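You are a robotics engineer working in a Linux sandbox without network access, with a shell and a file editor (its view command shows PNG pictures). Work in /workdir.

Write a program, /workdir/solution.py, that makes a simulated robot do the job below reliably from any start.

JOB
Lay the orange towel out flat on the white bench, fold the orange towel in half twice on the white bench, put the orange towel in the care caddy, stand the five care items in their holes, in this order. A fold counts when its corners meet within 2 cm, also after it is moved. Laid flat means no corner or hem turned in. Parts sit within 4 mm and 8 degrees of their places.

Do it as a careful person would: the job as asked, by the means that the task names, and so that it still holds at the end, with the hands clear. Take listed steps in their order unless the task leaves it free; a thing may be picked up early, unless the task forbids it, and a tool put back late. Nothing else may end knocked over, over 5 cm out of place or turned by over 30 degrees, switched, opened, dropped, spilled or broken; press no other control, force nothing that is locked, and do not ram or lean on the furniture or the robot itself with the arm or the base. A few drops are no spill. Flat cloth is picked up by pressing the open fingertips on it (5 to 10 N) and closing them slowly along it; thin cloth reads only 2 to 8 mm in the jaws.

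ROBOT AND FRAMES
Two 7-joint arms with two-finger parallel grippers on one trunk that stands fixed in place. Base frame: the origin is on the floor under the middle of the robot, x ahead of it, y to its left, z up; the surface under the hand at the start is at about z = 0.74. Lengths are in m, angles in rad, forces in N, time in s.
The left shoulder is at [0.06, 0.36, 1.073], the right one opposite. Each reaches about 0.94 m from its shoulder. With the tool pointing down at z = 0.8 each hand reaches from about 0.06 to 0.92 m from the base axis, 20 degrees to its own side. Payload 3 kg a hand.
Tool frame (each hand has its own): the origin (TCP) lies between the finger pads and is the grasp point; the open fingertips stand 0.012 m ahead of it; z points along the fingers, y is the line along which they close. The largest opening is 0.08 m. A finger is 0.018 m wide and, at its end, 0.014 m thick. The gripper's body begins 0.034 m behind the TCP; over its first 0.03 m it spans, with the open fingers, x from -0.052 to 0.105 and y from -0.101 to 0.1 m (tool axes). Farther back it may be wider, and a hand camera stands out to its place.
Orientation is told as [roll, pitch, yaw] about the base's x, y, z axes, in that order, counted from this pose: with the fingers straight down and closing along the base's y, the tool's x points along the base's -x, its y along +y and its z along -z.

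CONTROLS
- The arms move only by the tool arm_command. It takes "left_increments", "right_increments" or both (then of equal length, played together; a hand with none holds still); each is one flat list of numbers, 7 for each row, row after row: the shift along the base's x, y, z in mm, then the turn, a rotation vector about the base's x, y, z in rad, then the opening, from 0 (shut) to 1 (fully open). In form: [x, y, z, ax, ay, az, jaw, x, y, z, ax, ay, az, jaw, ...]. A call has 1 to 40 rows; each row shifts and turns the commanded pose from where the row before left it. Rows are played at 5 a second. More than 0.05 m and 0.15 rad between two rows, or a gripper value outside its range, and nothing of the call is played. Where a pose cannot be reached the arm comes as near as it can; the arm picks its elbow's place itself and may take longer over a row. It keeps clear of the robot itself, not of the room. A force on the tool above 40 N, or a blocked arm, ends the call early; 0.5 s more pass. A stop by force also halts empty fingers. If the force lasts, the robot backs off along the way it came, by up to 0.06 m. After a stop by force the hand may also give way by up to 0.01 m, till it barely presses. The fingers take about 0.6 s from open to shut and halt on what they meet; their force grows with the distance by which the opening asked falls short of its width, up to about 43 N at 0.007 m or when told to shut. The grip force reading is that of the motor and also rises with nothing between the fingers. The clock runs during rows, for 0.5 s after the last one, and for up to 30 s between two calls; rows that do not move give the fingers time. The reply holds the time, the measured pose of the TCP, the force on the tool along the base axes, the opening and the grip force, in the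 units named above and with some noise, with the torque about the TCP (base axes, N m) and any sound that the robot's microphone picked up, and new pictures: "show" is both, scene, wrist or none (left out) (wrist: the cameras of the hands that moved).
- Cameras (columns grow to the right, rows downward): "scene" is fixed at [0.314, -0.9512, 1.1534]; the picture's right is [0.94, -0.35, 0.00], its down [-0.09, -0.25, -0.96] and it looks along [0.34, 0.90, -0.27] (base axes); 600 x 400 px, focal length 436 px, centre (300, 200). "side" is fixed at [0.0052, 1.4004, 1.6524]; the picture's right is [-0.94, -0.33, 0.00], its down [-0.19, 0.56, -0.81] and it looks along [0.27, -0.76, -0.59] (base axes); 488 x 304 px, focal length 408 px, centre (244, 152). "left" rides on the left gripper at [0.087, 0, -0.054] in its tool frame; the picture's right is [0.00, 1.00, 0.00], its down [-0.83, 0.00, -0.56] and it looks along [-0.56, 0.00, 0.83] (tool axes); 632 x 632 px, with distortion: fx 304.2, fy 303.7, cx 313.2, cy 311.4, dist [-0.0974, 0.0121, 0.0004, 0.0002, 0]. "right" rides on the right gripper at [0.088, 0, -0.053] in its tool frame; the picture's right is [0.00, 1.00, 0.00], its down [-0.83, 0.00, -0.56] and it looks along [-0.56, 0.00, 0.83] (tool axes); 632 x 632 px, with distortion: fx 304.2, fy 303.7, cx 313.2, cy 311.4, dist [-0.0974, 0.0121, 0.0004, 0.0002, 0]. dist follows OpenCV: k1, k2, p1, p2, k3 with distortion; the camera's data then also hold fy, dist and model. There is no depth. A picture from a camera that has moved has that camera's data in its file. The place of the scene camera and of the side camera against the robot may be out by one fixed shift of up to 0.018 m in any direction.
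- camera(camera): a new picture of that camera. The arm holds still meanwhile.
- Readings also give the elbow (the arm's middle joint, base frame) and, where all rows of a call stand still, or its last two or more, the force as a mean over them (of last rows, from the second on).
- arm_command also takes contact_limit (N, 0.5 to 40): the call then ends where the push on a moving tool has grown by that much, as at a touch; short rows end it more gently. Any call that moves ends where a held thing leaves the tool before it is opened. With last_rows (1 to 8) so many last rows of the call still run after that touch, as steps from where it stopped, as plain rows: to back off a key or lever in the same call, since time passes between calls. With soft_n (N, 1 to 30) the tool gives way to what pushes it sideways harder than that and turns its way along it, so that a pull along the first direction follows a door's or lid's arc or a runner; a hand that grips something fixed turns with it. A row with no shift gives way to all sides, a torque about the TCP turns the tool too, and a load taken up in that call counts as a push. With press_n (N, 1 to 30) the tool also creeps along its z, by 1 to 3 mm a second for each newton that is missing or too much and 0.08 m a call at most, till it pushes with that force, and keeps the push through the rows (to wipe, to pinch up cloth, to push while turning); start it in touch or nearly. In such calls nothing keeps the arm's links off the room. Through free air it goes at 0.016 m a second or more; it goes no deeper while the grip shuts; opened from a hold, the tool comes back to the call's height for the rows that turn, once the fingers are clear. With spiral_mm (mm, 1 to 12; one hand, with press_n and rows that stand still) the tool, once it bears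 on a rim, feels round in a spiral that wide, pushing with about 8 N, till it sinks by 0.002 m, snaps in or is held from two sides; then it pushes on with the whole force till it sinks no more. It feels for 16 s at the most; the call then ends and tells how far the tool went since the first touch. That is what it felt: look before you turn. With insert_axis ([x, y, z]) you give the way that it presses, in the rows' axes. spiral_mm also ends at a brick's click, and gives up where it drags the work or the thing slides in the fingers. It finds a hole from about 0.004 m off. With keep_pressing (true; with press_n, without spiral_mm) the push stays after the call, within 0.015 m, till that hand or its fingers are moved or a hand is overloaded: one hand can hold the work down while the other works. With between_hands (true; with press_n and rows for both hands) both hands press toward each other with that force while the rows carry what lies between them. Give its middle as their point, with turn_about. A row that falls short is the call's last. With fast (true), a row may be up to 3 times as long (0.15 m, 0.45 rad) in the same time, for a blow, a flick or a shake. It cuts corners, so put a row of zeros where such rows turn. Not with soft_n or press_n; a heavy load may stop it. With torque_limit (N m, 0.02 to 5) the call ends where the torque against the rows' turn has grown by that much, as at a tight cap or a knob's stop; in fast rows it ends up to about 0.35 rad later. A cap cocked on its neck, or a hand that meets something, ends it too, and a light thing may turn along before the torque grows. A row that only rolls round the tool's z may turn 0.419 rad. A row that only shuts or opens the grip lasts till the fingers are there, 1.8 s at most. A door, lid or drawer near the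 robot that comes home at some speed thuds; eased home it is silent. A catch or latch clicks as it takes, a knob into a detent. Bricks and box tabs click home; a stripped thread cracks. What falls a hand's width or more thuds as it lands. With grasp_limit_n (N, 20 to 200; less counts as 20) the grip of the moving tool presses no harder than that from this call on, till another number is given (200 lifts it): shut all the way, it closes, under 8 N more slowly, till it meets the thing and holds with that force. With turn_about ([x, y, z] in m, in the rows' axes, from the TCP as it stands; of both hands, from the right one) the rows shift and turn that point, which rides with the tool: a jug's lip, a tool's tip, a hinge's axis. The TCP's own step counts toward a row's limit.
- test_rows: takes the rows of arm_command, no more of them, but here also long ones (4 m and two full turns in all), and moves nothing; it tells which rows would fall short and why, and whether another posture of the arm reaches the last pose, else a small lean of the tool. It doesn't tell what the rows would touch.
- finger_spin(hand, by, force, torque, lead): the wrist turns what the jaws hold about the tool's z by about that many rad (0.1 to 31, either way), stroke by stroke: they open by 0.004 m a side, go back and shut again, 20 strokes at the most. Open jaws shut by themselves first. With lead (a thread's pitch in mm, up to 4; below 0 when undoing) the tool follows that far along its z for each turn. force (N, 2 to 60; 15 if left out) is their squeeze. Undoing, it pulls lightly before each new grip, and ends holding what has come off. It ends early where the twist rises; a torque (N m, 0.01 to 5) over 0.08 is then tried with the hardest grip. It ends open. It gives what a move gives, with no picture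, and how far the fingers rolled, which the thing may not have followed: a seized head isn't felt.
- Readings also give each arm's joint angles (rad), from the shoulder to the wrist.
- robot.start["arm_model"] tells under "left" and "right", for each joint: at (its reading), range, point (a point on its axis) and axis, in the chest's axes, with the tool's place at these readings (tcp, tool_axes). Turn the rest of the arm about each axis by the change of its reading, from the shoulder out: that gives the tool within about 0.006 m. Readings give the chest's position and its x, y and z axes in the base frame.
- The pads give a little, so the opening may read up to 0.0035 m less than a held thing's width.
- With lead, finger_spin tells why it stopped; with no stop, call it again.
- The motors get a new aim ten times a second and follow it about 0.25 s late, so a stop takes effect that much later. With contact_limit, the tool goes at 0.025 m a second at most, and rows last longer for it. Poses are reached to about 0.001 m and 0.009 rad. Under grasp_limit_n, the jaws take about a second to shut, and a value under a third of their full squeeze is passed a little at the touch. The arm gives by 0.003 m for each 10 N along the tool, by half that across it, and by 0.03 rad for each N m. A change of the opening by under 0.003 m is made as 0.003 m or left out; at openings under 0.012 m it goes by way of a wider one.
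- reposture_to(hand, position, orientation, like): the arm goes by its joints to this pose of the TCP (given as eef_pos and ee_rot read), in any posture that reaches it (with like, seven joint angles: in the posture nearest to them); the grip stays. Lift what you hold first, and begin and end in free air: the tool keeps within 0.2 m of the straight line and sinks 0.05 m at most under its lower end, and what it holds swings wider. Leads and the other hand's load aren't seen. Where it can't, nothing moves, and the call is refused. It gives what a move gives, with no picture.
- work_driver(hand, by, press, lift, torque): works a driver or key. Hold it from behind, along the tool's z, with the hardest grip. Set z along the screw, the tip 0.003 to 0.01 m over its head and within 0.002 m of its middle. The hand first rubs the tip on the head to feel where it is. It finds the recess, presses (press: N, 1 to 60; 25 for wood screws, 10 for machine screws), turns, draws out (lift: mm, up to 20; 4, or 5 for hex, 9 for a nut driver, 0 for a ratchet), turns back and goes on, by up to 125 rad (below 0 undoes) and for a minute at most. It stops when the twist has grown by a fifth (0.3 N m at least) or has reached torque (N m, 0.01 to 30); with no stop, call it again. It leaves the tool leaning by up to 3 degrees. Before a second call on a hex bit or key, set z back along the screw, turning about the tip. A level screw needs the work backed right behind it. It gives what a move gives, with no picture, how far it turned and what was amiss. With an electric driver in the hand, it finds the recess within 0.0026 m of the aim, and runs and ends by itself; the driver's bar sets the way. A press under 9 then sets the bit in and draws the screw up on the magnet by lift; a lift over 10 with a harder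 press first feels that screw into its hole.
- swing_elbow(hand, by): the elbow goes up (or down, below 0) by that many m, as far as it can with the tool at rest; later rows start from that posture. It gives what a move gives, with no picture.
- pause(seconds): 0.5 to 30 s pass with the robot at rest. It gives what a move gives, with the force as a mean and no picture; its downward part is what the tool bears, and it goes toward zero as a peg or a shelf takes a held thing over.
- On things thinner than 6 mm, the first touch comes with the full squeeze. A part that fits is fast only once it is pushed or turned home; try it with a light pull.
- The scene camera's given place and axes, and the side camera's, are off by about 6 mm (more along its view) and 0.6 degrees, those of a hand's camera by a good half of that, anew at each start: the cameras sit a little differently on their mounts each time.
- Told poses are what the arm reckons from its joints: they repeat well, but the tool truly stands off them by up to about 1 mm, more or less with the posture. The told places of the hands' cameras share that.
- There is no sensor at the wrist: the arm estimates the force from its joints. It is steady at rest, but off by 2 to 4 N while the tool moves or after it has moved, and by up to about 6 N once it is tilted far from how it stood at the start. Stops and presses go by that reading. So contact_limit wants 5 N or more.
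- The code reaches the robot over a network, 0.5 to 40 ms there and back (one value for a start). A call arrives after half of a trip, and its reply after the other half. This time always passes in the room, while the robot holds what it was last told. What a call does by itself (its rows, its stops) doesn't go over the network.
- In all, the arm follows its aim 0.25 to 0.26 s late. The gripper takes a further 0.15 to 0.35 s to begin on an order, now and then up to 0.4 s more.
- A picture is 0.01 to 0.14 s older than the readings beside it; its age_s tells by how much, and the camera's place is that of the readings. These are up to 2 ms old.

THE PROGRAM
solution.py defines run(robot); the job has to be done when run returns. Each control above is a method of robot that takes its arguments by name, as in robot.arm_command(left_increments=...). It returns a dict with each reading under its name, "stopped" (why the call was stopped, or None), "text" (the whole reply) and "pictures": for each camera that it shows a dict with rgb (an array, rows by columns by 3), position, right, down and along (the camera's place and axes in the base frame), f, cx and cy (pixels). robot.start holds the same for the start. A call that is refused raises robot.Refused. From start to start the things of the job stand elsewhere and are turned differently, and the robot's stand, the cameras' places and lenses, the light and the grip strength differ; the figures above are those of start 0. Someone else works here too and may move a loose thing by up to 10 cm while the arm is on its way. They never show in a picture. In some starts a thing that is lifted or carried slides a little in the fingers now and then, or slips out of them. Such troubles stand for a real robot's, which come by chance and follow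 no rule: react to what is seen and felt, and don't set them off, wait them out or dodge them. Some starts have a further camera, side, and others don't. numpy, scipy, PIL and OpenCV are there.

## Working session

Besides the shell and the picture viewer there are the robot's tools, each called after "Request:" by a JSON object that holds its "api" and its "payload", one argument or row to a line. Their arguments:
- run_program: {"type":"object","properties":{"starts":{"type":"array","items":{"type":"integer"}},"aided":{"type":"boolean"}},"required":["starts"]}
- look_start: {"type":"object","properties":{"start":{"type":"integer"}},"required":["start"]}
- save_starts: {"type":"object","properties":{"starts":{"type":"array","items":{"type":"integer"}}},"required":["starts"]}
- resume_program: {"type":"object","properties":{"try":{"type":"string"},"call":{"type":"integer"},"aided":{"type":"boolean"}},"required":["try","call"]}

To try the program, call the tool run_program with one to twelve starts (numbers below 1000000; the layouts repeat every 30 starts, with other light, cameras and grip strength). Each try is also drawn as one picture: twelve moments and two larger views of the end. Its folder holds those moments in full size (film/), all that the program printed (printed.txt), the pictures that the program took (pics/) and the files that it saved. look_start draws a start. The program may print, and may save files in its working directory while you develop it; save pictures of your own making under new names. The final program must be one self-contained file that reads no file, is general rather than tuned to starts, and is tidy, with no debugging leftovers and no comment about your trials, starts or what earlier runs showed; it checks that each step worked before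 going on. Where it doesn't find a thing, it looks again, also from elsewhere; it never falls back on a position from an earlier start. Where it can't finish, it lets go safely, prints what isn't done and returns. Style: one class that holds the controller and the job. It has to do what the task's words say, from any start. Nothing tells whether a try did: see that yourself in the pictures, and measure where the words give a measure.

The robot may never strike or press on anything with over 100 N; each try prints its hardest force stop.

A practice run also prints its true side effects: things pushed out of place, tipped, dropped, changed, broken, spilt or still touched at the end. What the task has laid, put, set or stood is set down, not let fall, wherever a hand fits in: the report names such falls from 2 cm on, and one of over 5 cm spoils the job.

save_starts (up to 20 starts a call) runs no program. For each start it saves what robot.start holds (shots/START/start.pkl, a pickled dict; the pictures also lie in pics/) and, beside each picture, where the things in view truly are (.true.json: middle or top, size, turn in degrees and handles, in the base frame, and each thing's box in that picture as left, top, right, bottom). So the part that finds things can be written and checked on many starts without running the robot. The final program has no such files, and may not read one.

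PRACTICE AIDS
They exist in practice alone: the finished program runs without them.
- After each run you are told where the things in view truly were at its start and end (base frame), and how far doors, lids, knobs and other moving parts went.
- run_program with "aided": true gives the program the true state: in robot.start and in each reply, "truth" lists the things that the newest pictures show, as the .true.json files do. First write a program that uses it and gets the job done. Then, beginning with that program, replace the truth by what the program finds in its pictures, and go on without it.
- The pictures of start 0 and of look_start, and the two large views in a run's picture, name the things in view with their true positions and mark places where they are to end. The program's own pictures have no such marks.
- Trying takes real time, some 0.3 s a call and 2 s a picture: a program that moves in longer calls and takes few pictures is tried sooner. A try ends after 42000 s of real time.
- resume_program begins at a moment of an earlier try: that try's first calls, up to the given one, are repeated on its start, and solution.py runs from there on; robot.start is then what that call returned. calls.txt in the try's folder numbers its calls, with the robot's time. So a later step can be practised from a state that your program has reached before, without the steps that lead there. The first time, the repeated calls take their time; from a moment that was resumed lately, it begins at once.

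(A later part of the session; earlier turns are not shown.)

```bash
cd /workdir/dev; cat p0_head.py p1_motion.py
```

```text
"""Lay the orange towel flat, fold it twice, put it in the care caddy, and stand the care items in their holes."""
from collections import namedtuple
from contextlib import suppress
from itertools import combinations, product

import cv2
import numpy as np
from scipy.ndimage import gaussian_filter1d
from scipy.spatial.distance import cdist
from scipy.spatial.transform import Rotation

HANDS = ("left", "right")
OTHER = {"left": "right", "right": "left"}
SIDE = {"left": 1.0, "right": -1.0}
DOWN = np.diag([-1.0, 1.0, -1.0])       # tool axes with the fingers straight down
OPEN = 0.08                             # widest opening of the jaws
TIP = 0.012                             # fingertips ahead of the TCP
GIVE = 0.0003                           # how far the arm gives along the tool for each newton
BENCH_Z, BOARD_Z = 0.74, 0.748
CAMERA = np.array([0.087, 0.0, -0.054])  # a hand camera's place in its tool's axes
PIXEL = 0.001                           # cell of the top-down maps

TOWEL_LONG, TOWEL_SHORT = 0.392, 0.288
LAYER = 0.0015                          # thickness of the cloth
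OVERHANG = 0.022                        # a folded end juts this far over the bench's edge to be taken by its faces
FROM_CORNER, FROM_HEM = 0.017, 0.004    # a corner is pinched this far along its hem and this far inside it
FLAP = 0.018                            # so much of the cloth then stands between the fingers
PINCH_GAP = 0.036                       # opening of the jaws as they come down on cloth
HEM_SPAN, DIAGONAL_SPAN = 0.355, 0.438  # from hand to hand, with a long hem or a diagonal stretched between them
ELBOW_ROOM = 0.39                       # nearer to its shoulder than this, an arm is too folded to press gently

CADDY_SIZE = (0.316, 0.236)
CADDY_HEIGHT = 0.036
FLOOR_Z, RACK_Z = 0.744, 0.767          # the caddy's floor and the top of its rack
RACK_ALONG = (0.095, 0.155)             # near and far side of the rack, from the caddy's middle
HOLE_ALONG = 0.125

# parts: (from, to, width) up from the foot; grip: TCP under the top; hole: its place across the caddy and its width;
# mark: height of the telltale patch; low, high: that patch's log(red / green), log(blue / green) and log(brightness)
Item = namedtuple("Item", "name square parts grip hole mark low high")
ITEMS = (
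    Item("green solution bottle", False, ((0, 0.062, 0.036), (0.075, 0.092, 0.0185)), 0.005, (0.0877, 0.038),
         0.085, (-1.3, -0.3, -1.4), (-0.36, -0.03, 0.4)),
    Item("mini whitener bottle", False, ((0, 0.054, 0.027), (0.064, 0.08, 0.018)), 0.004, (0.0391, 0.0289),
         0.073, (-0.8, 0.26, -0.8), (-0.19, 0.75, 0.6)),
    Item("cedar block", True, ((0, 0.055, 0.032),), 0.006, (-0.0891, 0.0341),
         0.054, (0.25, -0.24, -0.45), (0.62, -0.03, 0.4)),
    Item("suede eraser", True, ((0.012, 0.05, 0.023), (0, 0.062, 0.022)), 0.008, (-0.0403, 0.0248),
         0.06, (0.015, -0.2, -0.2), (0.11, -0.095, 0.7)),
    Item("round dauber brush", False, ((0, 0.052, 0.0165), (0.058, 0.068, 0.021), (0.068, 0.085, 0.017)), 0.014,
         (-0.0007, 0.0189), 0.079, (-0.2, -0.3, -5.0), (0.3, 0.3, -1.15)),
)
BRUSH = ITEMS[-1]
WOOD = (0.11, -0.56, -1.1), (0.33, -0.2, 0.4)     # colour range of the brush's handle


def unit(v):
    v = np.asarray(v, float)
    return v / max(np.linalg.norm(v), 1e-9)


def dist(a, b):
    return float(np.linalg.norm(np.asarray(a) - np.asarray(b)))


def cross(a, b):
    return a[..., 0] * b[..., 1] - a[..., 1] * b[..., 0]


def perp(v):
    return np.array([-v[1], v[0]])


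def heading(v):
    return float(np.arctan2(v[1], v[0]))


def toward(angle):
    return np.array([np.cos(angle), np.sin(angle)])


def wrap(angle, period=2 * np.pi):
    return (angle + period / 2) % period - period / 2


def pose(xy, z, yaw=0.0, lean=(0.0, 0.0)):
    """A tool pose: place, the way the fingers lean (a level vector, its length in rad) and yaw."""
    return np.array([xy[0], xy[1], z, lean[0], lean[1], yaw], float)


def tilted(xy, z, yaw, tilt):
    """A pose turned about the line that the jaws close on; a positive tilt lowers the camera."""
    return pose(xy, z, yaw, tilt * toward(yaw))


def axes_of(p):
    return (Rotation.from_rotvec([p[4], -p[3], 0]) * Rotation.from_rotvec([0, 0, p[5]])).as_matrix() @ DOWN


class CaddyJob:
    def __init__(self, robot):
        self.robot = robot
        self.state = dict(robot.start)
        self.jaw = {h: min(self.width(h), OPEN) for h in HANDS}
        self.shoulder = {h: np.add(self.state["chest position"], robot.start["arm_model"][h]["point"][1])
                         for h in HANDS}
        self.mount = {h: np.zeros(3) for h in HANDS}    # true less told place of a hand camera, in its own axes
        self.twist = {h: 0.0 for h in HANDS}            # yaw of a hand less the heading of the hem that it holds
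        self.near_x = self.right_y = None               # edges of the bench
        self.caddy = None

    # ------------------------------------------------------------------ moving

    def call(self, control, **arguments):
        reply = getattr(self.robot, control)(**arguments)
        self.state.update(reply)
        return reply

    def width(self, hand):
        return self.state[hand + "_gripper_width"]

    def azimuth(self, hand, xy):
        return heading(np.asarray(xy[:2]) - self.shoulder[hand][:2])

    def middle_yaw(self, hand, xy):
        """The yaw at which the last joint stands in the middle of its range."""
        return self.azimuth(hand, xy) - SIDE[hand] * np.pi / 4

    def here(self, hand):
        place = np.array(self.state[hand + "_eef_pos"], float)
        axes = Rotation.from_euler("xyz", self.state[hand + "_ee_rot"]).as_matrix() @ DOWN
        lean = unit(axes[:2, 2]) * np.arccos(np.clip(-axes[2, 2], -1, 1))
        upright = Rotation.from_rotvec([-lean[1], lean[0], 0]).as_matrix() @ axes
        middle = self.middle_yaw(hand, place)
        return pose(place, place[2], middle + wrap(heading(-upright[:2, 0]) - middle), lean)

    def yaw_for(self, hand, xy, closing, like=None):
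        """The yaw that closes the jaws along a line: of the two, the one nearer to `like`."""
        like = self.azimuth(hand, xy) if like is None else like
        return like + wrap(heading(closing) - np.pi / 2 - like, np.pi)

    def allowed_yaw(self, hand, xy, yaw):
        middle = self.middle_yaw(hand, xy)
        return float(np.clip(yaw, middle - 2.5, middle + 2.5))

    def stretch(self, hand, xy, z, lean=0.0):
        """Distance from shoulder to wrist with the fingers leaning outward by that angle."""
        out = dist(xy[:2], self.shoulder[hand][:2]) - 0.207 * np.sin(lean) - 0.088 * np.cos(lean)
        up = z - self.shoulder[hand][2] + 0.207 * np.cos(lean) - 0.088 * np.sin(lean)
        return float(np.hypot(out, up))

    def reaches(self, hand, xy):
        """Whether the hand can stand upright on the bench there."""
        return 0.215 < self.stretch(hand, xy, BENCH_Z + TIP) < 0.708

    def aloft(self, hand, xy, z, yaw, lean=0.0):
        """A pose in the air, leaning as far as the reach needs."""
        limit = 0.675 if z > BENCH_Z + 0.06 else 0.708
        while lean < 0.7 and self.stretch(hand, xy, z, lean) > limit:
            lean += 0.02
        while lean > -0.5 and self.stretch(hand, xy, z, lean) < 0.225:
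            lean -= 0.02
        return pose(xy, z, self.allowed_yaw(hand, xy, yaw), lean * toward(self.azimuth(hand, xy)))

    def play(self, rows, **options):
        """Plays rows for one or both hands; False if a call was stopped."""
        for hand in rows:
            rows[hand] = [[*row[:6], min(row[6] / OPEN, 1.0)] for row in rows[hand]]
        for first in range(0, len(next(iter(rows.values()))), 40):
            lists = {h + "_increments": [float(v) for row in rows[h][first:first + 40] for v in row] for h in rows}
            if self.call("arm_command", **lists, **options)["stopped"]:
                return False
        return True

    def move(self, paths, step=0.045, rest=0, **options):
        """Takes hands through equally many poses each, in step; True if they all arrived."""
        rows = {h: [] for h in paths}
        at = {h: self.here(h) for h in paths}
        for goals in zip(*paths.values()):
            legs = {h: goal - at[h] for h, goal in zip(paths, goals)}
            count = max(max(np.linalg.norm(d[:3]) / step, (np.linalg.norm(d[3:5]) + abs(d[5])) / 0.14)
                        for d in legs.values())
            count = max(int(np.ceil(count)), 1)
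            for h, leg in legs.items():
                for _ in range(count):
                    before, at[h] = at[h], at[h] + leg / count
                    turn = Rotation.from_matrix(axes_of(at[h]) @ axes_of(before).T).as_rotvec()
                    rows[h].append([*(1000 * leg[:3] / count), *turn, self.jaw[h]])
        for h in paths:
            rows[h] += [[0] * 6 + [self.jaw[h]]] * rest
        return self.play(rows, **options) and all(
            dist(self.here(h)[:3], at[h][:3]) < 0.01 and dist(self.here(h)[3:], at[h][3:]) < 0.1 for h in paths)

    def go(self, hand, *poses, **options):
        return self.move({hand: poses}, **options)

    def raised(self, hand, by):
        return self.here(hand) + [0, 0, by, 0, 0, 0]

    def travel(self, hand, goal, height=BENCH_Z + 0.18):
        """Up to a safe height, across, and down to the goal."""
        start = self.here(hand)
        over = max(height, min(start[2], goal[2]))
        poses = [goal]
        if dist(start[:2], goal[:2]) > 0.03:
            poses = [np.r_[p[:2], over, p[3:]] for p in (start, goal) if p[2] < over - 0.005] + poses
        return self.go(hand, *poses)

    def set_jaws(self, hands, opening, rest=1):
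        for hand in hands:
            self.jaw[hand] = opening
        self.play({hand: [[0] * 6 + [opening]] * (1 + rest) for hand in hands})

    def reposture(self, hand, goal, like):
        """Takes an empty hand to a pose by its joints, in the posture nearest to the given one."""
        with suppress(self.robot.Refused):
            self.call("reposture_to", hand=hand, position=goal[:3].tolist(), like=[float(angle) for angle in like],
                      orientation=Rotation.from_matrix(axes_of(goal) @ DOWN).as_euler("xyz").tolist())

    def station(self, hand, goal):
        """Takes an empty hand to a pose in free air; by its joints if the way is barred or the elbow has wandered off."""
        def unfold(at):
            azimuth = self.azimuth(hand, at)
            self.reposture(hand, at, [azimuth, -0.3, 0.0, 2.3, 0.0, 1.1, azimuth - at[5]])

        self.jaw[hand] = OPEN
        if not self.travel(hand, goal) and self.here(hand)[2] > BENCH_Z + 0.15:
            unfold(goal)
        joints = self.state[hand + "_joint angles"]
        if abs(joints[2]) > 0.6 or joints[5] < 0:
            unfold(self.here(hand))

    def park(self, hand, far=False):
        """Takes a hand up and to its own side, out of the other's way."""
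        goal = pose((0.42, -0.52 if hand == "right" else 0.66 if far else 0.3), 1.1)
        if dist(self.here(hand), goal) > 0.03:
            self.station(hand, goal)

    # ------------------------------------------------------------------ seeing

    def snap(self, hand):
        picture = dict(self.call("camera", camera=hand)["pictures"][hand])
        picture["axes"] = np.array([picture["right"], picture["down"], picture["along"]], float)
        picture["position"] = picture["position"] + self.mount[hand] @ picture["axes"]
        picture["lens"] = np.array([[picture["f"], 0, picture["cx"] - 0.5],
                                    [0, picture.get("fy", picture["f"]), picture["cy"] - 0.5], [0, 0, 1]])
        picture["dist"] = np.array(picture.get("dist", np.zeros(5)), float)
        return picture

    def look_down(self, hand, xy, height):
        """A picture from above, with the point in the middle of the part that the fingers leave free."""
        self.station(hand, pose((xy[0] + 0.06, xy[1]), BENCH_Z + height - 0.03, 0.0, (-0.3, 0.0)))
        return self.snap(hand)

    @staticmethod
    def project(picture, points):
        """Pixels of points in the base frame; far outside the picture for those that it cannot show."""
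        local = (np.asarray(points, float) - picture["position"]) @ picture["axes"].T
        depth = np.maximum(local[..., 2], 1e-3)
        x, y = local[..., 0] / depth, local[..., 1] / depth
        k1, k2, p1, p2, k3 = picture["dist"]
        r2 = np.minimum(x * x + y * y, 3.5)
        gain = 1 + r2 * (k1 + r2 * (k2 + r2 * k3))
        u = x * gain + 2 * p1 * x * y + p2 * (r2 + 2 * x * x)
        v = y * gain + 2 * p2 * x * y + p1 * (r2 + 2 * y * y)
        lens = picture["lens"]
        return np.stack([lens[0, 0] * u + lens[0, 2], lens[1, 1] * v + lens[1, 2]], -1)

    def pixels(self, picture, points):
        return np.clip(np.rint(self.project(picture, points)), 0, len(picture["rgb"]) - 1).astype(int)

    @staticmethod
    def sight_lines(picture, pixels):
        """Directions of pixels in the camera's axes, at unit depth."""
        flat = cv2.undistortPointsIter(np.array(pixels, float).reshape(-1, 1, 2), picture["lens"], picture["dist"],
                                       None, None, (cv2.TERM_CRITERIA_COUNT, 30, 0))[:, 0]
        return np.c_[flat, np.ones(len(flat))]

    def top_down(self, picture, low, high, z, image=None, cell=PIXEL):
        """The picture laid on a level plane between two corners: rows run along x, columns along y."""
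        x, y = np.meshgrid(np.arange(low[0], high[0], cell), np.arange(low[1], high[1], cell), indexing="ij")
        pixels = self.project(picture, np.stack([x, y, np.full_like(x, z)], -1)).astype(np.float32)
        return cv2.remap(picture["rgb"] if image is None else image, pixels[..., 0], pixels[..., 1], cv2.INTER_LINEAR)

    @staticmethod
    def balanced(picture):
        """The picture's colours as parts of the bench's white."""
        rgb = cv2.GaussianBlur(picture["rgb"], (0, 0), 0.8).astype(np.float32) + 3
        free = rgb[:380].reshape(-1, 3)
        return rgb / np.median(free[free.min(1) > np.percentile(free.min(1), 70)], axis=0)

    @staticmethod
    def largest(mask):
        count, labels, stats, _ = cv2.connectedComponentsWithStats(mask.astype(np.uint8))
        return labels == 1 + np.argmax(stats[1:, 4]) if count > 1 else np.zeros(mask.shape, bool)

    @staticmethod
    def opened(mask, size):
        disc = cv2.getStructuringElement(cv2.MORPH_ELLIPSE, (size, size))
        return cv2.morphologyEx(mask.astype(np.uint8), cv2.MORPH_OPEN, disc) > 0

    @staticmethod
    def closed(mask, size):
        disc = cv2.getStructuringElement(cv2.MORPH_ELLIPSE, (size, size))
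        return cv2.morphologyEx(mask.astype(np.uint8), cv2.MORPH_CLOSE, disc) > 0

    def calibrate(self, hand, picture):
        """Finds how the camera sits on its mount from where it shows the black pads of the open fingers."""
        value = cv2.GaussianBlur(picture["rgb"], (0, 0), 1).max(2).astype(float)
        pads = []
        for left in (110, 370):
            window = value[350:510, left:left + 160]
            dark, light = np.percentile(window, [5, 50])
            rows, columns = np.nonzero(self.largest(self.opened(window < 0.6 * dark + 0.4 * light, 5)))
            pads.append((left + columns.mean(), 350 + rows.mean(), len(rows)))
        pads = np.array(pads)
        lines = self.sight_lines(picture, pads[:, :2])
        spacing = lines[1, 0] - lines[0, 0]
        fill = pads[:, 2] / spacing ** 2 / (picture["f"] / 304.2) ** 2
        if np.abs(fill / 3400 - 1).max() > 0.1 or abs(lines[1, 1] - lines[0, 1]) > 0.02:
            return False
        self.mount[hand] = 0.094 * np.array([0.0, 0.417, 1.0]) - 0.094 * 0.945 / spacing * lines.mean(0)
        return True

    def find_bench(self, picture):
        """The near and the right edge of the bench top."""
        low = np.array([0.1, -0.85])
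        view = cv2.GaussianBlur(self.top_down(picture, low, (0.8, 0.0), BENCH_Z), (0, 0), 1.5).astype(float) + 1
        value = view.mean(2)
        tint = view / value[..., None]
        pale = (value > 0.8 * np.percentile(value, 85)) & (np.ptp(tint, axis=2) < 0.35)
        white, level = np.median(tint[pale], axis=0), np.median(value[pale])
        top = self.largest(self.opened((np.abs(tint - white).max(2) < 0.09) & (value > 0.62 * level), 15))
        across, along = top.sum(1) > 100, top.sum(0) > 100
        if not (across.any() and along.any()):
            return False
        self.near_x = low[0] + PIXEL * np.percentile(top[:, along].argmax(0), 30)
        self.right_y = low[1] + PIXEL * np.percentile(top[across].argmax(1), 30)
        return True

    def measure_edge(self):
        """The bench's right edge once more, from close by: things are taken there with little room to spare."""
        low = np.array([self.near_x + 0.2, self.right_y - 0.025])
        view = self.top_down(self.look_down("right", low + 0.025, 0.18), low, low + 0.05, BENCH_Z)
        profile = gaussian_filter1d(np.median(view.min(2), axis=0), 1.0, order=1)
        if profile.max() > 5:
            self.right_y = low[1] + PIXEL * np.argmax(profile)

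    def find_caddy(self, picture):
        """Middle and direction of the caddy, from the teal that the picture shows both at its foot and at its rim."""
        low, high = np.array([self.near_x, self.right_y]), (self.near_x + 0.7, self.right_y + 1.0)
        rgb = 150 * self.balanced(picture)
        teal = (rgb[..., 1] > 1.17 * rgb[..., 0]) & (rgb[..., 1] > 0.85 * rgb[..., 2]) & (rgb[..., 0] < 100)
        tray = self.closed(self.largest(self.opened(teal, 3)), 5) | self.opened(rgb.max(2) < 75, 3)
        tray[380:] = False
        tray = (255 * tray).astype(np.uint8)
        both = [self.top_down(picture, low, high, BENCH_Z + z, tray) > 127 for z in (0.0, CADDY_HEIGHT)]
        cells = np.argwhere(self.largest(self.opened(self.closed(both[0] & both[1], 9), 15)))
        if len(cells) < 100:
            return False
        middle, sides, angle = cv2.minAreaRect(cells.astype(np.float32))
        if np.abs(PIXEL * np.sort(sides)[::-1] - CADDY_SIZE).max() > 0.015:
            return False
        angle = wrap(np.radians(angle) + (0 if sides[0] > sides[1] else np.pi / 2), np.pi)
        self.caddy = {"middle": low + PIXEL * np.array(middle), "along": toward(angle)}
        return True

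    def caddy_point(self, along, across):
        return self.caddy["middle"] + along * self.caddy["along"] + across * perp(self.caddy["along"])

    def wall_y(self):
        """How far the caddy stands out to the right."""
        return min(self.caddy_point(s * CADDY_SIZE[0] / 2, -CADDY_SIZE[1] / 2)[1] for s in (-1, 1))

    def look_for_caddy(self):
        for dx, dy in ((0.2, 0.58), (0.25, 0.45), (0.15, 0.7), (0.3, 0.35)):
            if self.find_caddy(self.look_down("left", (self.near_x + dx, self.right_y + dy), 0.42)):
                return
        raise RuntimeError("the caddy was not found")

    def look_for_bench(self):
        if not any(self.find_bench(self.look_down("right", xy, 0.5)) for xy in ((0.5, -0.3), (0.42, -0.4), (0.55, -0.15))):
            raise RuntimeError("the bench was not found")

    def survey(self):
        """Calibrates both hand cameras over bare bench, and finds the bench and the caddy."""
        self.park("left")
        self.look_for_bench()
        for hand, across, look in (("right", 0.28, self.measure_edge), ("left", 0.6, self.look_for_caddy)):
            for dx, dy in ((0.0, 0.0), (0.02, -0.07), (0.02, 0.07)):
                self.travel(hand, tilted((self.near_x + 0.36 + dx, self.right_y + across + dy), 0.9, 0.0, -0.15))
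                if self.calibrate(hand, self.snap(hand)):
                    break
            look()
            self.park(hand)
```

```bash
cd /workdir/dev; sed -n 1,290p p2_towel.py
```

```text
    # ------------------------------------------------------------------ the towel in pictures

    def orange(self, image):
        """The largest patch that has the towel's colour."""
        red, green, blue = cv2.GaussianBlur(image.astype(np.float32) + 4, (0, 0), 0.7).transpose(2, 0, 1)
        return self.largest(self.opened((red > 1.25 * green) & (red > 1.55 * blue) & (green > 0.9 * blue), 3))

    def outline(self, picture, around=None, radius=1.0, z=BENCH_Z + 0.002):
        """The towel's outline on the bench as points a millimetre apart, counterclockwise; or None."""
        low = np.array([self.near_x + 0.003, self.right_y + 0.003])
        high = np.array([self.near_x + 0.77, self.caddy["middle"][1] + 0.1])
        if around is not None:
            low, high = np.maximum(low, around - radius), np.minimum(high, around + radius)
        if (high - low).min() < 0.01:
            return None
        cloth = self.orange(self.top_down(picture, low, high, z))
        if cloth.sum() < 400:
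            return None
        contours = cv2.findContours(cloth.astype(np.uint8), cv2.RETR_EXTERNAL, cv2.CHAIN_APPROX_NONE)[0]
        points = gaussian_filter1d(low + PIXEL * max(contours, key=len)[:, 0, ::-1], 1.5, axis=0, mode="wrap")
        points = np.vstack([points, points[:1]])
        run = np.r_[0, np.cumsum(np.linalg.norm(np.diff(points, axis=0), axis=1))]
        marks = np.arange(0, run[-1], 0.001)
        points = np.c_[np.interp(marks, run, points[:, 0]), np.interp(marks, run, points[:, 1])]
        return points if self.area(points) > 0 else points[::-1]

    @staticmethod
    def area(outline):
        return cross(outline, np.roll(outline, -1, 0)).sum() / 2

    @staticmethod
    def tip_at(outline, index, stretch=slice(6, 38)):
        """Describes the outline at a vertex: the two edges that meet there, and how much like a bare corner it is."""
        edges = []
        for way in (1, -1):
            points = outline[(index + way * np.arange(400)) % len(outline)]
            middle = points[stretch].mean(0)
            direction = np.linalg.svd(points[stretch] - middle, full_matrices=False)[2][0]
            direction *= np.sign(direction @ (middle - points[0]))
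            length = 20
            while length < 390 and np.abs(cross(points[5:length + 5] - points[5], unit(
                    points[length + 4] - points[5]))).max() < 0.0018 + 2e-5 * length:
                length += 3
            edges.append((middle, direction, length / 1000))
        (m1, d1, l1), (m2, d2, l2) = edges
        angle = np.degrees(np.arccos(np.clip(d1 @ d2, -1, 1)))
        apex = m1 + d1 * cross(m2 - m1, d2) / cross(d1, d2) if 40 < angle < 140 else outline[index]
        blunt = np.linalg.norm(outline - apex, axis=1).min()
        fault = abs(angle - 90) / 8 + max(blunt - 0.003, 0) / 0.002 + max(0.06 - min(l1, l2), 0) / 0.02
        return {"index": index, "point": apex if blunt < 0.007 else outline[index], "blunt": blunt, "angle": angle,
                "apex": apex, "edges": (d1, d2), "lengths": (l1, l2), "inward": unit(d1 + d2), "fault": fault,
                "clean": blunt < 0.009 and abs(angle - 90) < 11}

    def tips(self, outline):
        """All places where the outline turns sharply outward."""
        ahead, behind = np.roll(outline, -16, 0) - outline, outline - np.roll(outline, 16, 0)
        turn = np.arctan2(cross(behind, ahead), (behind * ahead).sum(1))
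        peak = np.max([np.roll(turn, k) for k in range(-18, 19)], axis=0)
        return [self.tip_at(outline, i) for i in np.flatnonzero((turn >= peak) & (turn > 0.6))]

    def corners(self, outline):
        """The corners of a roughly rectangular outline: near left, near right, far right, far left."""
        angle = wrap(np.radians(cv2.minAreaRect((outline / PIXEL).astype(np.float32))[2]), np.pi / 2)
        diagonals = [toward(angle + turn) for turn in (np.pi - 0.6, np.pi + 0.6, -0.6, 0.6)]
        return [self.tip_at(outline, np.argmax(outline @ diagonal), slice(18, 70)) for diagonal in diagonals]

    def look_at_towel(self):
        """The whole outline from above, looking from other places if it isn't seen."""
        near, left = self.place_for_towel()
        middle = np.array([near + 0.13, left - 0.2])
        for shift in ((0.0, 0.0), (0.12, 0.0), (-0.05, 0.15)):
            outline = self.outline(self.look_down("right", middle + shift, 0.48))
            if outline is not None:
                return outline
        raise RuntimeError("the towel was not found")

    def place_for_towel(self):
        """Where the near hem and the left edge of the flat towel go: on the bench, and in easy reach of both hands."""
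        left = self.wall_y() - 0.032
        near = self.near_x + 0.03
        while dist((near + FLAP, left - TOWEL_LONG + FROM_CORNER), self.shoulder["right"][:2]) < ELBOW_ROOM:
            near += 0.005
        return near, left

    def openness(self, outline):
        return self.area(outline) / (TOWEL_LONG * TOWEL_SHORT)

    def lies_flat(self, outline, slack=1.0):
        """Whether the outline is the towel's whole rectangle, with no corner or hem turned in."""
        corners = self.corners(outline)
        points = np.array([corner["point"] for corner in corners])
        sides = np.linalg.norm(np.roll(points, -1, 0) - points, axis=1) - [TOWEL_LONG, TOWEL_SHORT] * 2
        return (np.abs(sides).max() < 0.012 * slack and self.openness(outline) > 0.995 - 0.012 * slack
                and all(c["blunt"] < 0.008 * slack and abs(c["angle"] - 90) < 8 * slack for c in corners))

    def near_hem(self, outline):
        """The ends of the near long hem, one for each hand, if the towel is open enough to be taken by it."""
        ends = dict(zip(HANDS, self.corners(outline)))
        if self.openness(outline) > 0.75 and dist(ends["left"]["point"], ends["right"]["point"]) > TOWEL_LONG - 0.09:
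            if all(self.grip_at(h, ends[h], ends[OTHER[h]]["point"]) for h in HANDS):
                return ends
        return None

    def next_corner(self, outline, anchor):
        """The tip at the other end of the long hem that runs from the anchor, or None."""
        best, best_score = None, -np.inf
        for tip in self.tips(outline):
            offset = anchor - tip["point"]
            aim = tip["edges"][int(offset[0] > 0)] @ unit(offset)
            if (60 < tip["angle"] < 150 and TOWEL_SHORT + 0.015 < np.linalg.norm(offset) < TOWEL_LONG + 0.01
                    and abs(offset[0]) > 0.12 and aim > np.cos(0.45 if tip["angle"] < 115 else 0.3)
                    and self.grip_at("right", tip, anchor)):
                score = 10 * offset[1] - min(tip["fault"], 3)
                if score > best_score:
                    best, best_score = tip, score
        return best

    @staticmethod
    def notch(outline, tip, anchor):
        """Where another hem crosses the one from the tip to the anchor, and the ways that the two go on; or None."""
        way = 1 if tip["point"][0] > anchor[0] else -1
        points = outline[(tip["index"] + way * np.arange(260)) % len(outline)]
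        ahead, behind = points[32:] - points[16:-16], points[16:-16] - points[:-32]
        turn = way * np.arctan2(cross(behind, ahead), (behind * ahead).sum(1))
        k = np.argmin(turn)
        return (points[k + 16], unit(behind[k]), -unit(ahead[k])) if turn[k] < -0.5 else None

    def hem_line(self, picture, start, direction):
        """How plainly a hem shows as a thin dark line on the cloth, from near a point on, in about that direction."""
        low, cell = start - 0.09, 0.0005
        view = self.top_down(picture, low, start + 0.09, BENCH_Z + 0.003, cell=cell)
        shade = np.log(view[..., 0].astype(np.float32) + 4)
        dark = cv2.GaussianBlur(shade, (0, 0), 4) - cv2.GaussianBlur(shade, (0, 0), 1.2)
        dark *= cv2.distanceTransform(self.orange(view).astype(np.uint8), cv2.DIST_L2, 3) > 10
        best = 0.0
        for turn, shift in product(np.arange(-0.4, 0.4, 0.025), np.arange(-0.008, 0.008, cell)):
            line = start + shift * perp(direction) + np.outer(np.arange(0.01, 0.05, 0.001), toward(heading(direction) + turn))
            rows, columns = np.rint((line - low) / cell).astype(int).T
            best = max(best, np.percentile(dark[rows, columns], 30))
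        return best

    def lies_on_top(self, outline, tip, anchor):
        """Whether the hem from the tip to the anchor runs over the layer that crosses it, not under it."""
        notch = self.notch(outline, tip, anchor)
        if notch is None:
            return True
        point, own, crossing = notch
        picture = self.look_down("right", point - 0.035 * unit(own + crossing), 0.17)
        return self.hem_line(picture, point, own) > self.hem_line(picture, point, crossing)

    # ------------------------------------------------------------------ handling cloth

    def holds_cloth(self, hand):
        return self.jaw[hand] == 0 and 0.0012 < self.width(hand) < 0.015

    def grip_at(self, hand, tip, partner=None):
        """How a hand can pinch a tip, or None: the spot, the line that the jaws close on, and the way into the cloth.

        A corner is taken by the hem that runs to the partner if there is room, a narrow tip by its middle.
        """
        grips = [(tip["point"] + 0.02 * tip["inward"], tip["inward"], tip["inward"])]
        if tip["angle"] > 68:
            merits = tip["lengths"] if partner is None else [edge @ (partner - tip["point"]) for edge in tip["edges"]]
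            first = int(np.argmax(merits))
            grips = []
            for along, sign in ((tip["edges"][first], 1), (tip["edges"][1 - first], -1)):
                inside = perp(along) * np.sign(perp(along) @ tip["inward"])
                grips += [(tip["point"] + (FROM_CORNER + more) * along + FROM_HEM * inside, sign * along, inside)
                          for more in (0.0, 0.008, 0.016, 0.024)]
        return next((grip for grip in grips if self.can_pinch(hand, grip)), None)

    def can_pinch(self, hand, grip):
        """Whether the hand gets there, with both fingers on the bench and clear of the caddy."""
        spot, along, _ = grip
        for side in (-1, 1):
            finger = spot + side * (PINCH_GAP / 2 + 0.018) * perp(along)
            offset = finger - self.caddy["middle"]
            local = np.abs([offset @ self.caddy["along"], cross(self.caddy["along"], offset)])
            if (local < np.divide(CADDY_SIZE, 2) + 0.018).all():
                return False
        return self.reaches(hand, spot) and spot[0] > self.near_x + 0.01 and spot[1] > self.right_y + 0.005

    def facing(self, hand, xy, along):
        """The yaw at which the hem in a hand's jaws runs that way."""
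        middle = self.middle_yaw(hand, xy)
        return self.allowed_yaw(hand, xy, middle + wrap(heading(along) + self.twist[hand] - middle))

    def hover(self, hand, grip):
        spot, along, _ = grip
        self.twist[hand] = 0.0 if abs(wrap(heading(along) - self.middle_yaw(hand, spot))) < 1.9 else np.pi
        self.jaw[hand] = PINCH_GAP
        return self.travel(hand, self.aloft(hand, spot, BENCH_Z + 0.1, self.facing(hand, spot, along)), BENCH_Z + 0.15)

    def press(self, hands, layers=1):
        """Lowers the fingertips from just over the cloth until each hand presses with 5 to 10 N."""
        idle = {h: self.state[h + "_force"][2] for h in hands}
        drops = {h: self.here(h)[2] - (BENCH_Z + TIP + LAYER * layers - 0.0005) for h in hands}
        for count in (6, 2, 2, 2):
            if not self.play({h: [[0, 0, -1000 * drops[h] / count, 0, 0, 0, self.jaw[h]]] * count
                              + [[0] * 6 + [self.jaw[h]]] * 2 for h in hands}):
                return
            missing = {h: 7.5 - (self.state[h + "_force"][2] - idle[h]) for h in hands}
            if all(abs(force) < 2.5 for force in missing.values()):
                return
            drops = {h: min(force, 7.0) * GIVE for h, force in missing.items()}

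    def pinch(self, grips, layers=1):
        """Presses the open fingertips on the cloth, closes them slowly along it and lifts it a little."""
        hands = list(grips)
        self.jaw.update(dict.fromkeys(hands, PINCH_GAP))
        if self.move({h: [pose(grip[0], BENCH_Z + z, self.here(h)[5]) for z in (0.055, TIP + 0.012)]
                      for h, grip in grips.items()}, step=0.02, rest=1):
            self.press(hands, layers)
            self.play({h: [[0] * 6 + [gap] for gap in np.linspace(PINCH_GAP, 0.008, 4)[1:]] for h in hands})
            self.set_jaws(hands, 0.0)
            self.move({h: [self.raised(h, 0.016)] for h in hands}, step=0.01, rest=1)
        self.let_go([h for h in hands if not self.holds_cloth(h)])

    def let_go(self, hands):
        if hands:
            self.set_jaws(hands, 0.045)
            self.move({h: [self.aloft(h, self.here(h), self.here(h)[2] + 0.08, self.here(h)[5])] for h in hands}, step=0.03)

    def take(self, tips, partner=None):
        """Pinches the cloth at a tip for each hand, after a close look to see that the tips are still there."""
        grips = {h: self.grip_at(h, tip, tips[OTHER[h]]["point"] if len(tips) > 1 else partner) for h, tip in tips.items()}
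        if not (all(grips.values()) and all(self.hover(h, grips[h]) for h in tips)):
            return False
        for deeper in (0.0, 0.004, 0.01, 0.018):
            now = {}
            for hand, tip in tips.items():
                if not self.holds_cloth(hand):
                    outline = self.outline(self.snap(hand), tip["point"], 0.08)
                    if outline is None or np.linalg.norm(outline - tip["point"], axis=1).min() > 0.03:
                        return False
                    shifts = [seen["point"] - tip["point"] for seen in self.tips(outline)
                              if dist(seen["point"], tip["point"]) < 0.02 and seen["inward"] @ tip["inward"] > 0.95
                              and max(seen["fault"], tip["fault"]) < 3]
                    spot, along, inside = grips[hand]
                    inward = deeper * inside if tip["clean"] else (deeper + 0.008) * tip["inward"]
                    now[hand] = (spot + sum(shifts[:1]) + inward, along, inside)
            if not all(self.can_pinch(h, grip) for h, grip in now.items()):
                return False
            self.pinch(now)
            if all(self.holds_cloth(h) for h in tips):
                return True
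        return False

    def shake(self, hands):
        """Shakes the hanging towel out, so that bent hems and corners fall straight, and lets it come to rest."""
        strokes = [-70, 0] + [140, 0, -140, 0] * 2 + [120, 0, -80, 0, 30] + [0] * 10
        self.play({h: [[dx, 0, 0, 0, 0, 0, self.jaw[h]] for dx in strokes] for h in hands}, fast=True)
        return all(self.holds_cloth(h) for h in hands)

    def put_down(self):
        """Lowers whatever cloth the hands still hold on the free part of the bench, and lets go."""
        near, left = self.place_for_towel()
        spots = {"left": (near + 0.05, left - 0.07), "right": (near + 0.05, left - 0.3)}
        holding = [h for h in HANDS if self.holds_cloth(h)]
        level = [h for h in holding if np.linalg.norm(self.here(h)[3:5]) > 1.0]
        if any(self.here(h)[2] > BENCH_Z + 0.06 for h in holding):
            self.move({h: [self.aloft(h, spots[h], BENCH_Z + 0.04, self.here(h)[5])] for h in holding}, step=0.03)
        self.let_go([h for h in HANDS if self.jaw[h] == 0])
        for hand in level:      # the towel may have caught on the back of the hand, which is therefore turned down
            self.park(OTHER[hand])
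            xy = (near + 0.12, left - 0.22)
            self.go(hand, tilted(xy, BENCH_Z + 0.2, self.azimuth(hand, xy) - SIDE[hand] * np.pi, -0.7))
            self.shake([hand])

    # ------------------------------------------------------------------ laying the towel flat

    def hanging_spot(self):
        return np.array([0.52, min(self.wall_y() - 0.1, -0.12), 1.47])

    @staticmethod
    def level(hand, point, back=0.0, turn=0.0):
        """A pose with the fingers nearly level and pointing across the bench, so far short of a point."""
        yaw = -SIDE[hand] * (1.3 - turn)
        return tilted(point[:2] - back * toward(yaw), point[2], yaw, 1.3)

    def lowest_line(self, picture, spot):
        """The sight line to the lowest point of the towel that hangs under a spot, or None."""
        sure = self.orange(picture["rgb"][:345])
        if sure.sum() < 150:
            return None
        red, green, blue = self.balanced(picture)[:345].transpose(2, 0, 1)      # seen edge on, the cloth is paler
        labels = cv2.connectedComponents((sure | (red > 1.04 * green) & (red > 1.2 * blue)).astype(np.uint8))[1]
        cloth = (labels == labels[sure][0]) & (cv2.distanceTransform((~sure).astype(np.uint8), cv2.DIST_L2, 3) < 60)
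        lines = self.sight_lines(picture, np.argwhere(cloth)[:, ::-1]) @ picture["axes"]
        offset = spot[:2] - picture["position"][:2]
```

```bash
cd /workdir/dev; sed -n 290,500p p2_towel.py
```

```text
        offset = spot[:2] - picture["position"][:2]
        lines *= (offset @ offset / np.maximum(lines[:, :2] @ offset, 1e-6))[:, None]
        bottom = lines[np.argmin(lines[:, 2])]
        near = lines[(np.linalg.norm(lines - bottom, axis=1) < 0.03) & (lines[:, 2] < bottom[2] + 0.015)]
        return np.r_[near[:, :2].mean(0), bottom[2]]

    def lowest_point(self, hand):
        """Where the towel in the other hand ends, from two pictures side by side; or None."""
        spot, sights = self.hanging_spot(), []
        height = spot[2] - 0.38
        for side in (-1, 1, -1, 1):
            self.go(hand, self.level(hand, np.array([spot[0] + 0.06 * side, spot[1], height + 0.03]), 0.17),
                    rest=2 if sights else 15)
            picture = self.snap(hand)
            line = self.lowest_line(picture, spot)
            if line is None:
                height, sights = min(height + 0.1, spot[2] - 0.22), []
                continue
            sights.append((picture["position"], line))
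            height = np.clip(picture["position"][2] + line[2], max(height - 0.04, spot[2] - 0.48), spot[2] - 0.22)
            if len(sights) > 1:
                (a, u), (b, v) = sights[-2:]
                ends = a + u * cross(b - a, v) / cross(u, v), b + v * cross(b - a, u) / cross(u, v)
                if dist(*ends) < 0.035 and dist(ends[0][:2], spot[:2]) < 0.15:
                    return min(ends, key=lambda end: end[2])
        return None

    def take_lowest(self, hand):
        """The other hand lets the towel hang, and this one takes its lowest corner."""
        holder, spot = OTHER[hand], self.hanging_spot()
        self.jaw[hand], self.twist[hand] = OPEN, 0.0
        if self.here(holder)[2] < BENCH_Z + 0.3:
            self.go(holder, self.aloft(holder, self.here(holder), BENCH_Z + 0.4, self.here(holder)[5]))
        waiting = self.level(hand, spot - [0, 0, 0.33], 0.24)
        if hand == "left":                          # on a straight way there its wrist may flip over
            self.set_jaws([hand], OPEN, rest=0)
            self.reposture(hand, waiting, [0.85, -0.25, -0.1, 2.4, 1.95, 0.6, -2.25])
        for turn in (0.0, 0.8, 0.4, 0.0, 0.8):      # a corner that faces the hand broadside slips out of the jaws
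            if not turn:                            # shaken just over the bench, it cannot be flung off it
                if not (self.move({holder: [self.level(holder, spot + [0.03, 0, -0.2])], hand: [waiting]})
                        and self.shake([holder])):
                    break
            if not (self.go(holder, self.level(holder, spot, turn=turn)) and self.holds_cloth(holder)):
                break
            tip = self.lowest_point(hand)
            if tip is not None and tip[2] > BENCH_Z + 0.2:
                grip = tip + [0, 0, 0.016]
                self.go(hand, self.level(hand, grip, 0.08), self.level(hand, grip, -0.002), step=0.025)
                self.set_jaws([hand], 0.0)
                if self.holds_cloth(hand):
                    return True
                self.set_jaws([hand], OPEN)
                self.go(hand, self.level(hand, grip, 0.22))
        return False

    def hand_over(self, hand):
        """Of two hands that hold the towel one above the other, the lower goes up and the upper lets go."""
        spot, other = self.hanging_spot(), OTHER[hand]
        self.move({hand: [self.level(hand, spot - [0, 0, z], back) for z, back in ((0.2, 0.04), (0.05, 0.0))],
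                   other: [self.level(other, spot - [0, 0, z], 0.14) for z in (0.05, 0.18)]})
        self.set_jaws([other], OPEN)

    def spread(self, span, hang, end, way, height=0.03):
        """Both hands lift the towel `span` apart so that it hangs by `hang`, shake it out and draw it along x.

        The left hand stops at `end`, at that height.
        """
        y = {"left": end[1], "right": end[1] - span}
        start = max(end[0] - way * (hang - height + 0.09), 0.29)
        while self.stretch("left", (start, y["left"]), BENCH_Z + hang + 0.05, 0.7) > 0.69:
            start -= 0.005

        def carry(*points, **options):
            return self.move({h: [self.aloft(h, (x, y[h]), BENCH_Z + z, self.facing(h, (end[0], y[h]), (0, -SIDE[h])))
                                  for x, z in points] for h in HANDS}, **options)

        if self.here("left")[2] < BENCH_Z + 0.15:
            self.move({h: [self.aloft(h, self.here(h), BENCH_Z + 0.15, self.here(h)[5])] for h in HANDS})
        if not (carry((0.47, hang + 0.14)) and self.shake(HANDS)):
            return False
        carry((start, hang + 0.05), step=0.03, rest=6)
        return carry((start, hang + 0.015), (start + 0.06 * way, hang - 0.012), (end[0] - 0.02 * way, height + 0.005),
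                     (end[0], height), step=0.02) and all(self.holds_cloth(h) for h in HANDS)

    def lay_by_hem(self, span, way, inset=FROM_CORNER):
        """Lays the towel in its place by a long hem, which the left hand holds `inset` from its end."""
        near, left = self.place_for_towel()
        end = (near + (FLAP if way < 0 else TOWEL_SHORT - FLAP), left - inset)
        if self.spread(span, TOWEL_SHORT - FLAP, end, way):
            self.let_go(HANDS)

    def apart(self):
        return dist(self.here("left")[:3], self.here("right")[:3])

    def take_middle(self):
        """The right hand pinches the towel far from its edges: for one that offers no tip, or lies in the caddy."""
        outline, along, options = self.look_at_towel(), self.caddy["along"], []
        polygon = (outline[::4] / PIXEL).astype(np.float32)
        for spot in product(*(np.arange(low, high, 0.01) for low, high in zip(outline.min(0), outline.max(0)))):
            grip, offset = (np.array(spot), perp(along), None), spot - self.caddy_point(-0.03, 0)
            inside = max(abs(offset @ along), abs(cross(along, offset))) < 0.075 and self.reaches("right", spot)
            if inside or self.can_pinch("right", grip):
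                options.append((cv2.pointPolygonTest(polygon, tuple(grip[0] / PIXEL), True), grip, 6 if inside else 2))
        if options:
            _, grip, layers = max(options, key=lambda option: option[0])
            self.park("left", far=True)
            if self.hover("right", grip):
                self.pinch({"right": grip}, layers)
        return self.holds_cloth("right")

    def take_diagonal(self, outline):
        """From any heap: what hangs lowest is a corner, and what hangs lowest from a corner is the opposite one."""
        middle = outline.mean(0)
        tips = [tip for tip in self.tips(outline) if self.grip_at("right", tip)]
        tips.sort(key=lambda tip: min(tip["fault"], 3) - 15 * dist(tip["point"], middle)
                  + 5 * (dist(tip["point"], self.shoulder["right"][:2]) < ELBOW_ROOM - 0.02))
        if not (any(self.take({"right": tip}) for tip in tips[:2]) or self.take_middle()):
            return False
        if not self.take_lowest("left"):
            return False
        self.hand_over("left")
        return self.take_lowest("right")

    def take_fold(self, outline):
        """The right hand pinches the right end of the fold that the towel was laid by."""
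        edge = outline[np.abs(outline[:, 1] - self.right_y - 0.04) < 0.002]
        for deeper in (0.014, 0.024) if len(edge) else ():
            grip = (edge[np.argmin(edge[:, 0])] + [deeper, 0], np.array([0.0, 1.0]), None)
            if not self.holds_cloth("right") and self.can_pinch("right", grip) and self.hover("right", grip):
                self.pinch({"right": grip})
        return self.holds_cloth("right")

    def open_out(self, outline):
        """Lays the towel by a diagonal, turning it over until a long hem from the left hand lies on top; then by that hem."""
        near, left = self.place_for_towel()
        holding, span = self.take_diagonal(outline), DIAGONAL_SPAN
        for way in (-1, 1, -1, 1):
            end = (max(near - 0.02, self.near_x + 0.05) if way < 0 else near + 0.29, left - 0.01)
            if not (holding and self.spread(span, 0.235, end, way)):
                return
            self.let_go(["right"])
            outline, anchor = self.look_at_towel(), self.here("left")[:2]
            tip = self.next_corner(outline, anchor)
            if tip is not None and self.lies_on_top(outline, tip, anchor):
                if self.take({"right": tip}, anchor):
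                    self.lay_by_hem(min(self.apart(), HEM_SPAN), 1)
                return
            if tip is not None and way < 0 and self.take_fold(outline):
                span = self.apart()
            else:
                holding, span = self.take_lowest("right"), DIAGONAL_SPAN

    def brush(self, start, end, heights):
        """A stroke with the shut fingers of the right hand, their tips at these heights over the bench along its way."""
        end = np.array([end[0], min(end[1], self.wall_y() - 0.028)])
        yaw = self.yaw_for("right", end, self.caddy["along"], 1.0)
        stroke = [pose(xy, BENCH_Z + TIP + z, yaw) for xy, z in zip(np.linspace(start, end, len(heights)), heights)]
        up = np.array([0, 0, 0.02, 0, 0, 0])
        self.jaw["right"] = 0.0
        if self.reaches("right", end) and self.travel("right", stroke[0] + up, BENCH_Z + 0.075):
            self.go("right", *stroke, stroke[-1] + up, step=0.012)

    def uncurl(self, corner):
        """Strokes a corner flat with the open fingers, then arches it a little between them, against its curl."""
        inward, gap = corner["inward"], 0.03
        yaw = self.yaw_for("right", corner["apex"], inward, self.middle_yaw("right", corner["apex"]))
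        self.jaw["right"] = gap
        self.travel("right", self.aloft("right", corner["apex"] + 0.03 * inward, BENCH_Z + 0.1, yaw), BENCH_Z + 0.1)
        outline = self.outline(self.snap("right"), corner["apex"], 0.09)
        if outline is None:
            return
        seen = self.tip_at(outline, np.argmin(outline @ inward), slice(18, 60))
        for turn in (0.0, 0.4, -0.4, 0.78, -0.78) if seen["blunt"] < 0.025 else ():     # askew, if the caddy is in the way
            way = toward(heading(inward) + turn)
            spot = seen["apex"] + 0.008 * inward + gap / 2 * way
            if self.can_pinch("right", (spot, perp(way), None)):
                if self.go("right", *(pose(spot + back * way, BENCH_Z + TIP + z, yaw + turn)
                                      for back, z in ((0.045, 0.03), (0.045, 0.004), (0.0, 0.004))), step=0.012, rest=1):
                    self.press(["right"])
                    self.play({"right": [[0] * 6 + [gap - less] for less in (0, 0.005, 0.01, 0.01, 0.005, 0, 0)]})
                self.go("right", self.raised("right", 0.04), step=0.015)
                return

    def lay_flat(self):
        """Opens the towel out and lays it by a long hem again and again until it lies flat; returns its outline."""
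        relaid, way = 0, 1
        for _ in range(30):
            self.put_down()
            self.park("left")
            outline = self.look_at_towel()
            if self.lies_flat(outline, 2.5):
                for corner in self.corners(outline):
                    self.uncurl(corner)
                outline = self.look_at_towel()
                if self.lies_flat(outline) and self.near_hem(outline):
                    return outline
            ends = self.near_hem(outline) if relaid < (9 if self.openness(outline) > 0.95 else 4) else None
            relaid = relaid + 1 if ends else 0
            if ends is None:
                self.open_out(outline)
                way = 1
            elif self.take(ends):
                clean = all(tip["clean"] for tip in ends.values())
                way = -1 if clean and (way > 0 or self.openness(outline) > 0.97 and relaid % 3) else 1
                inset = np.clip(ends["left"]["apex"][1] - self.here("left")[1], FROM_CORNER, 0.05)
                self.lay_by_hem(min(self.apart() + 0.015 * clean, HEM_SPAN), way, inset)
        raise RuntimeError("the towel could not be laid flat")
```

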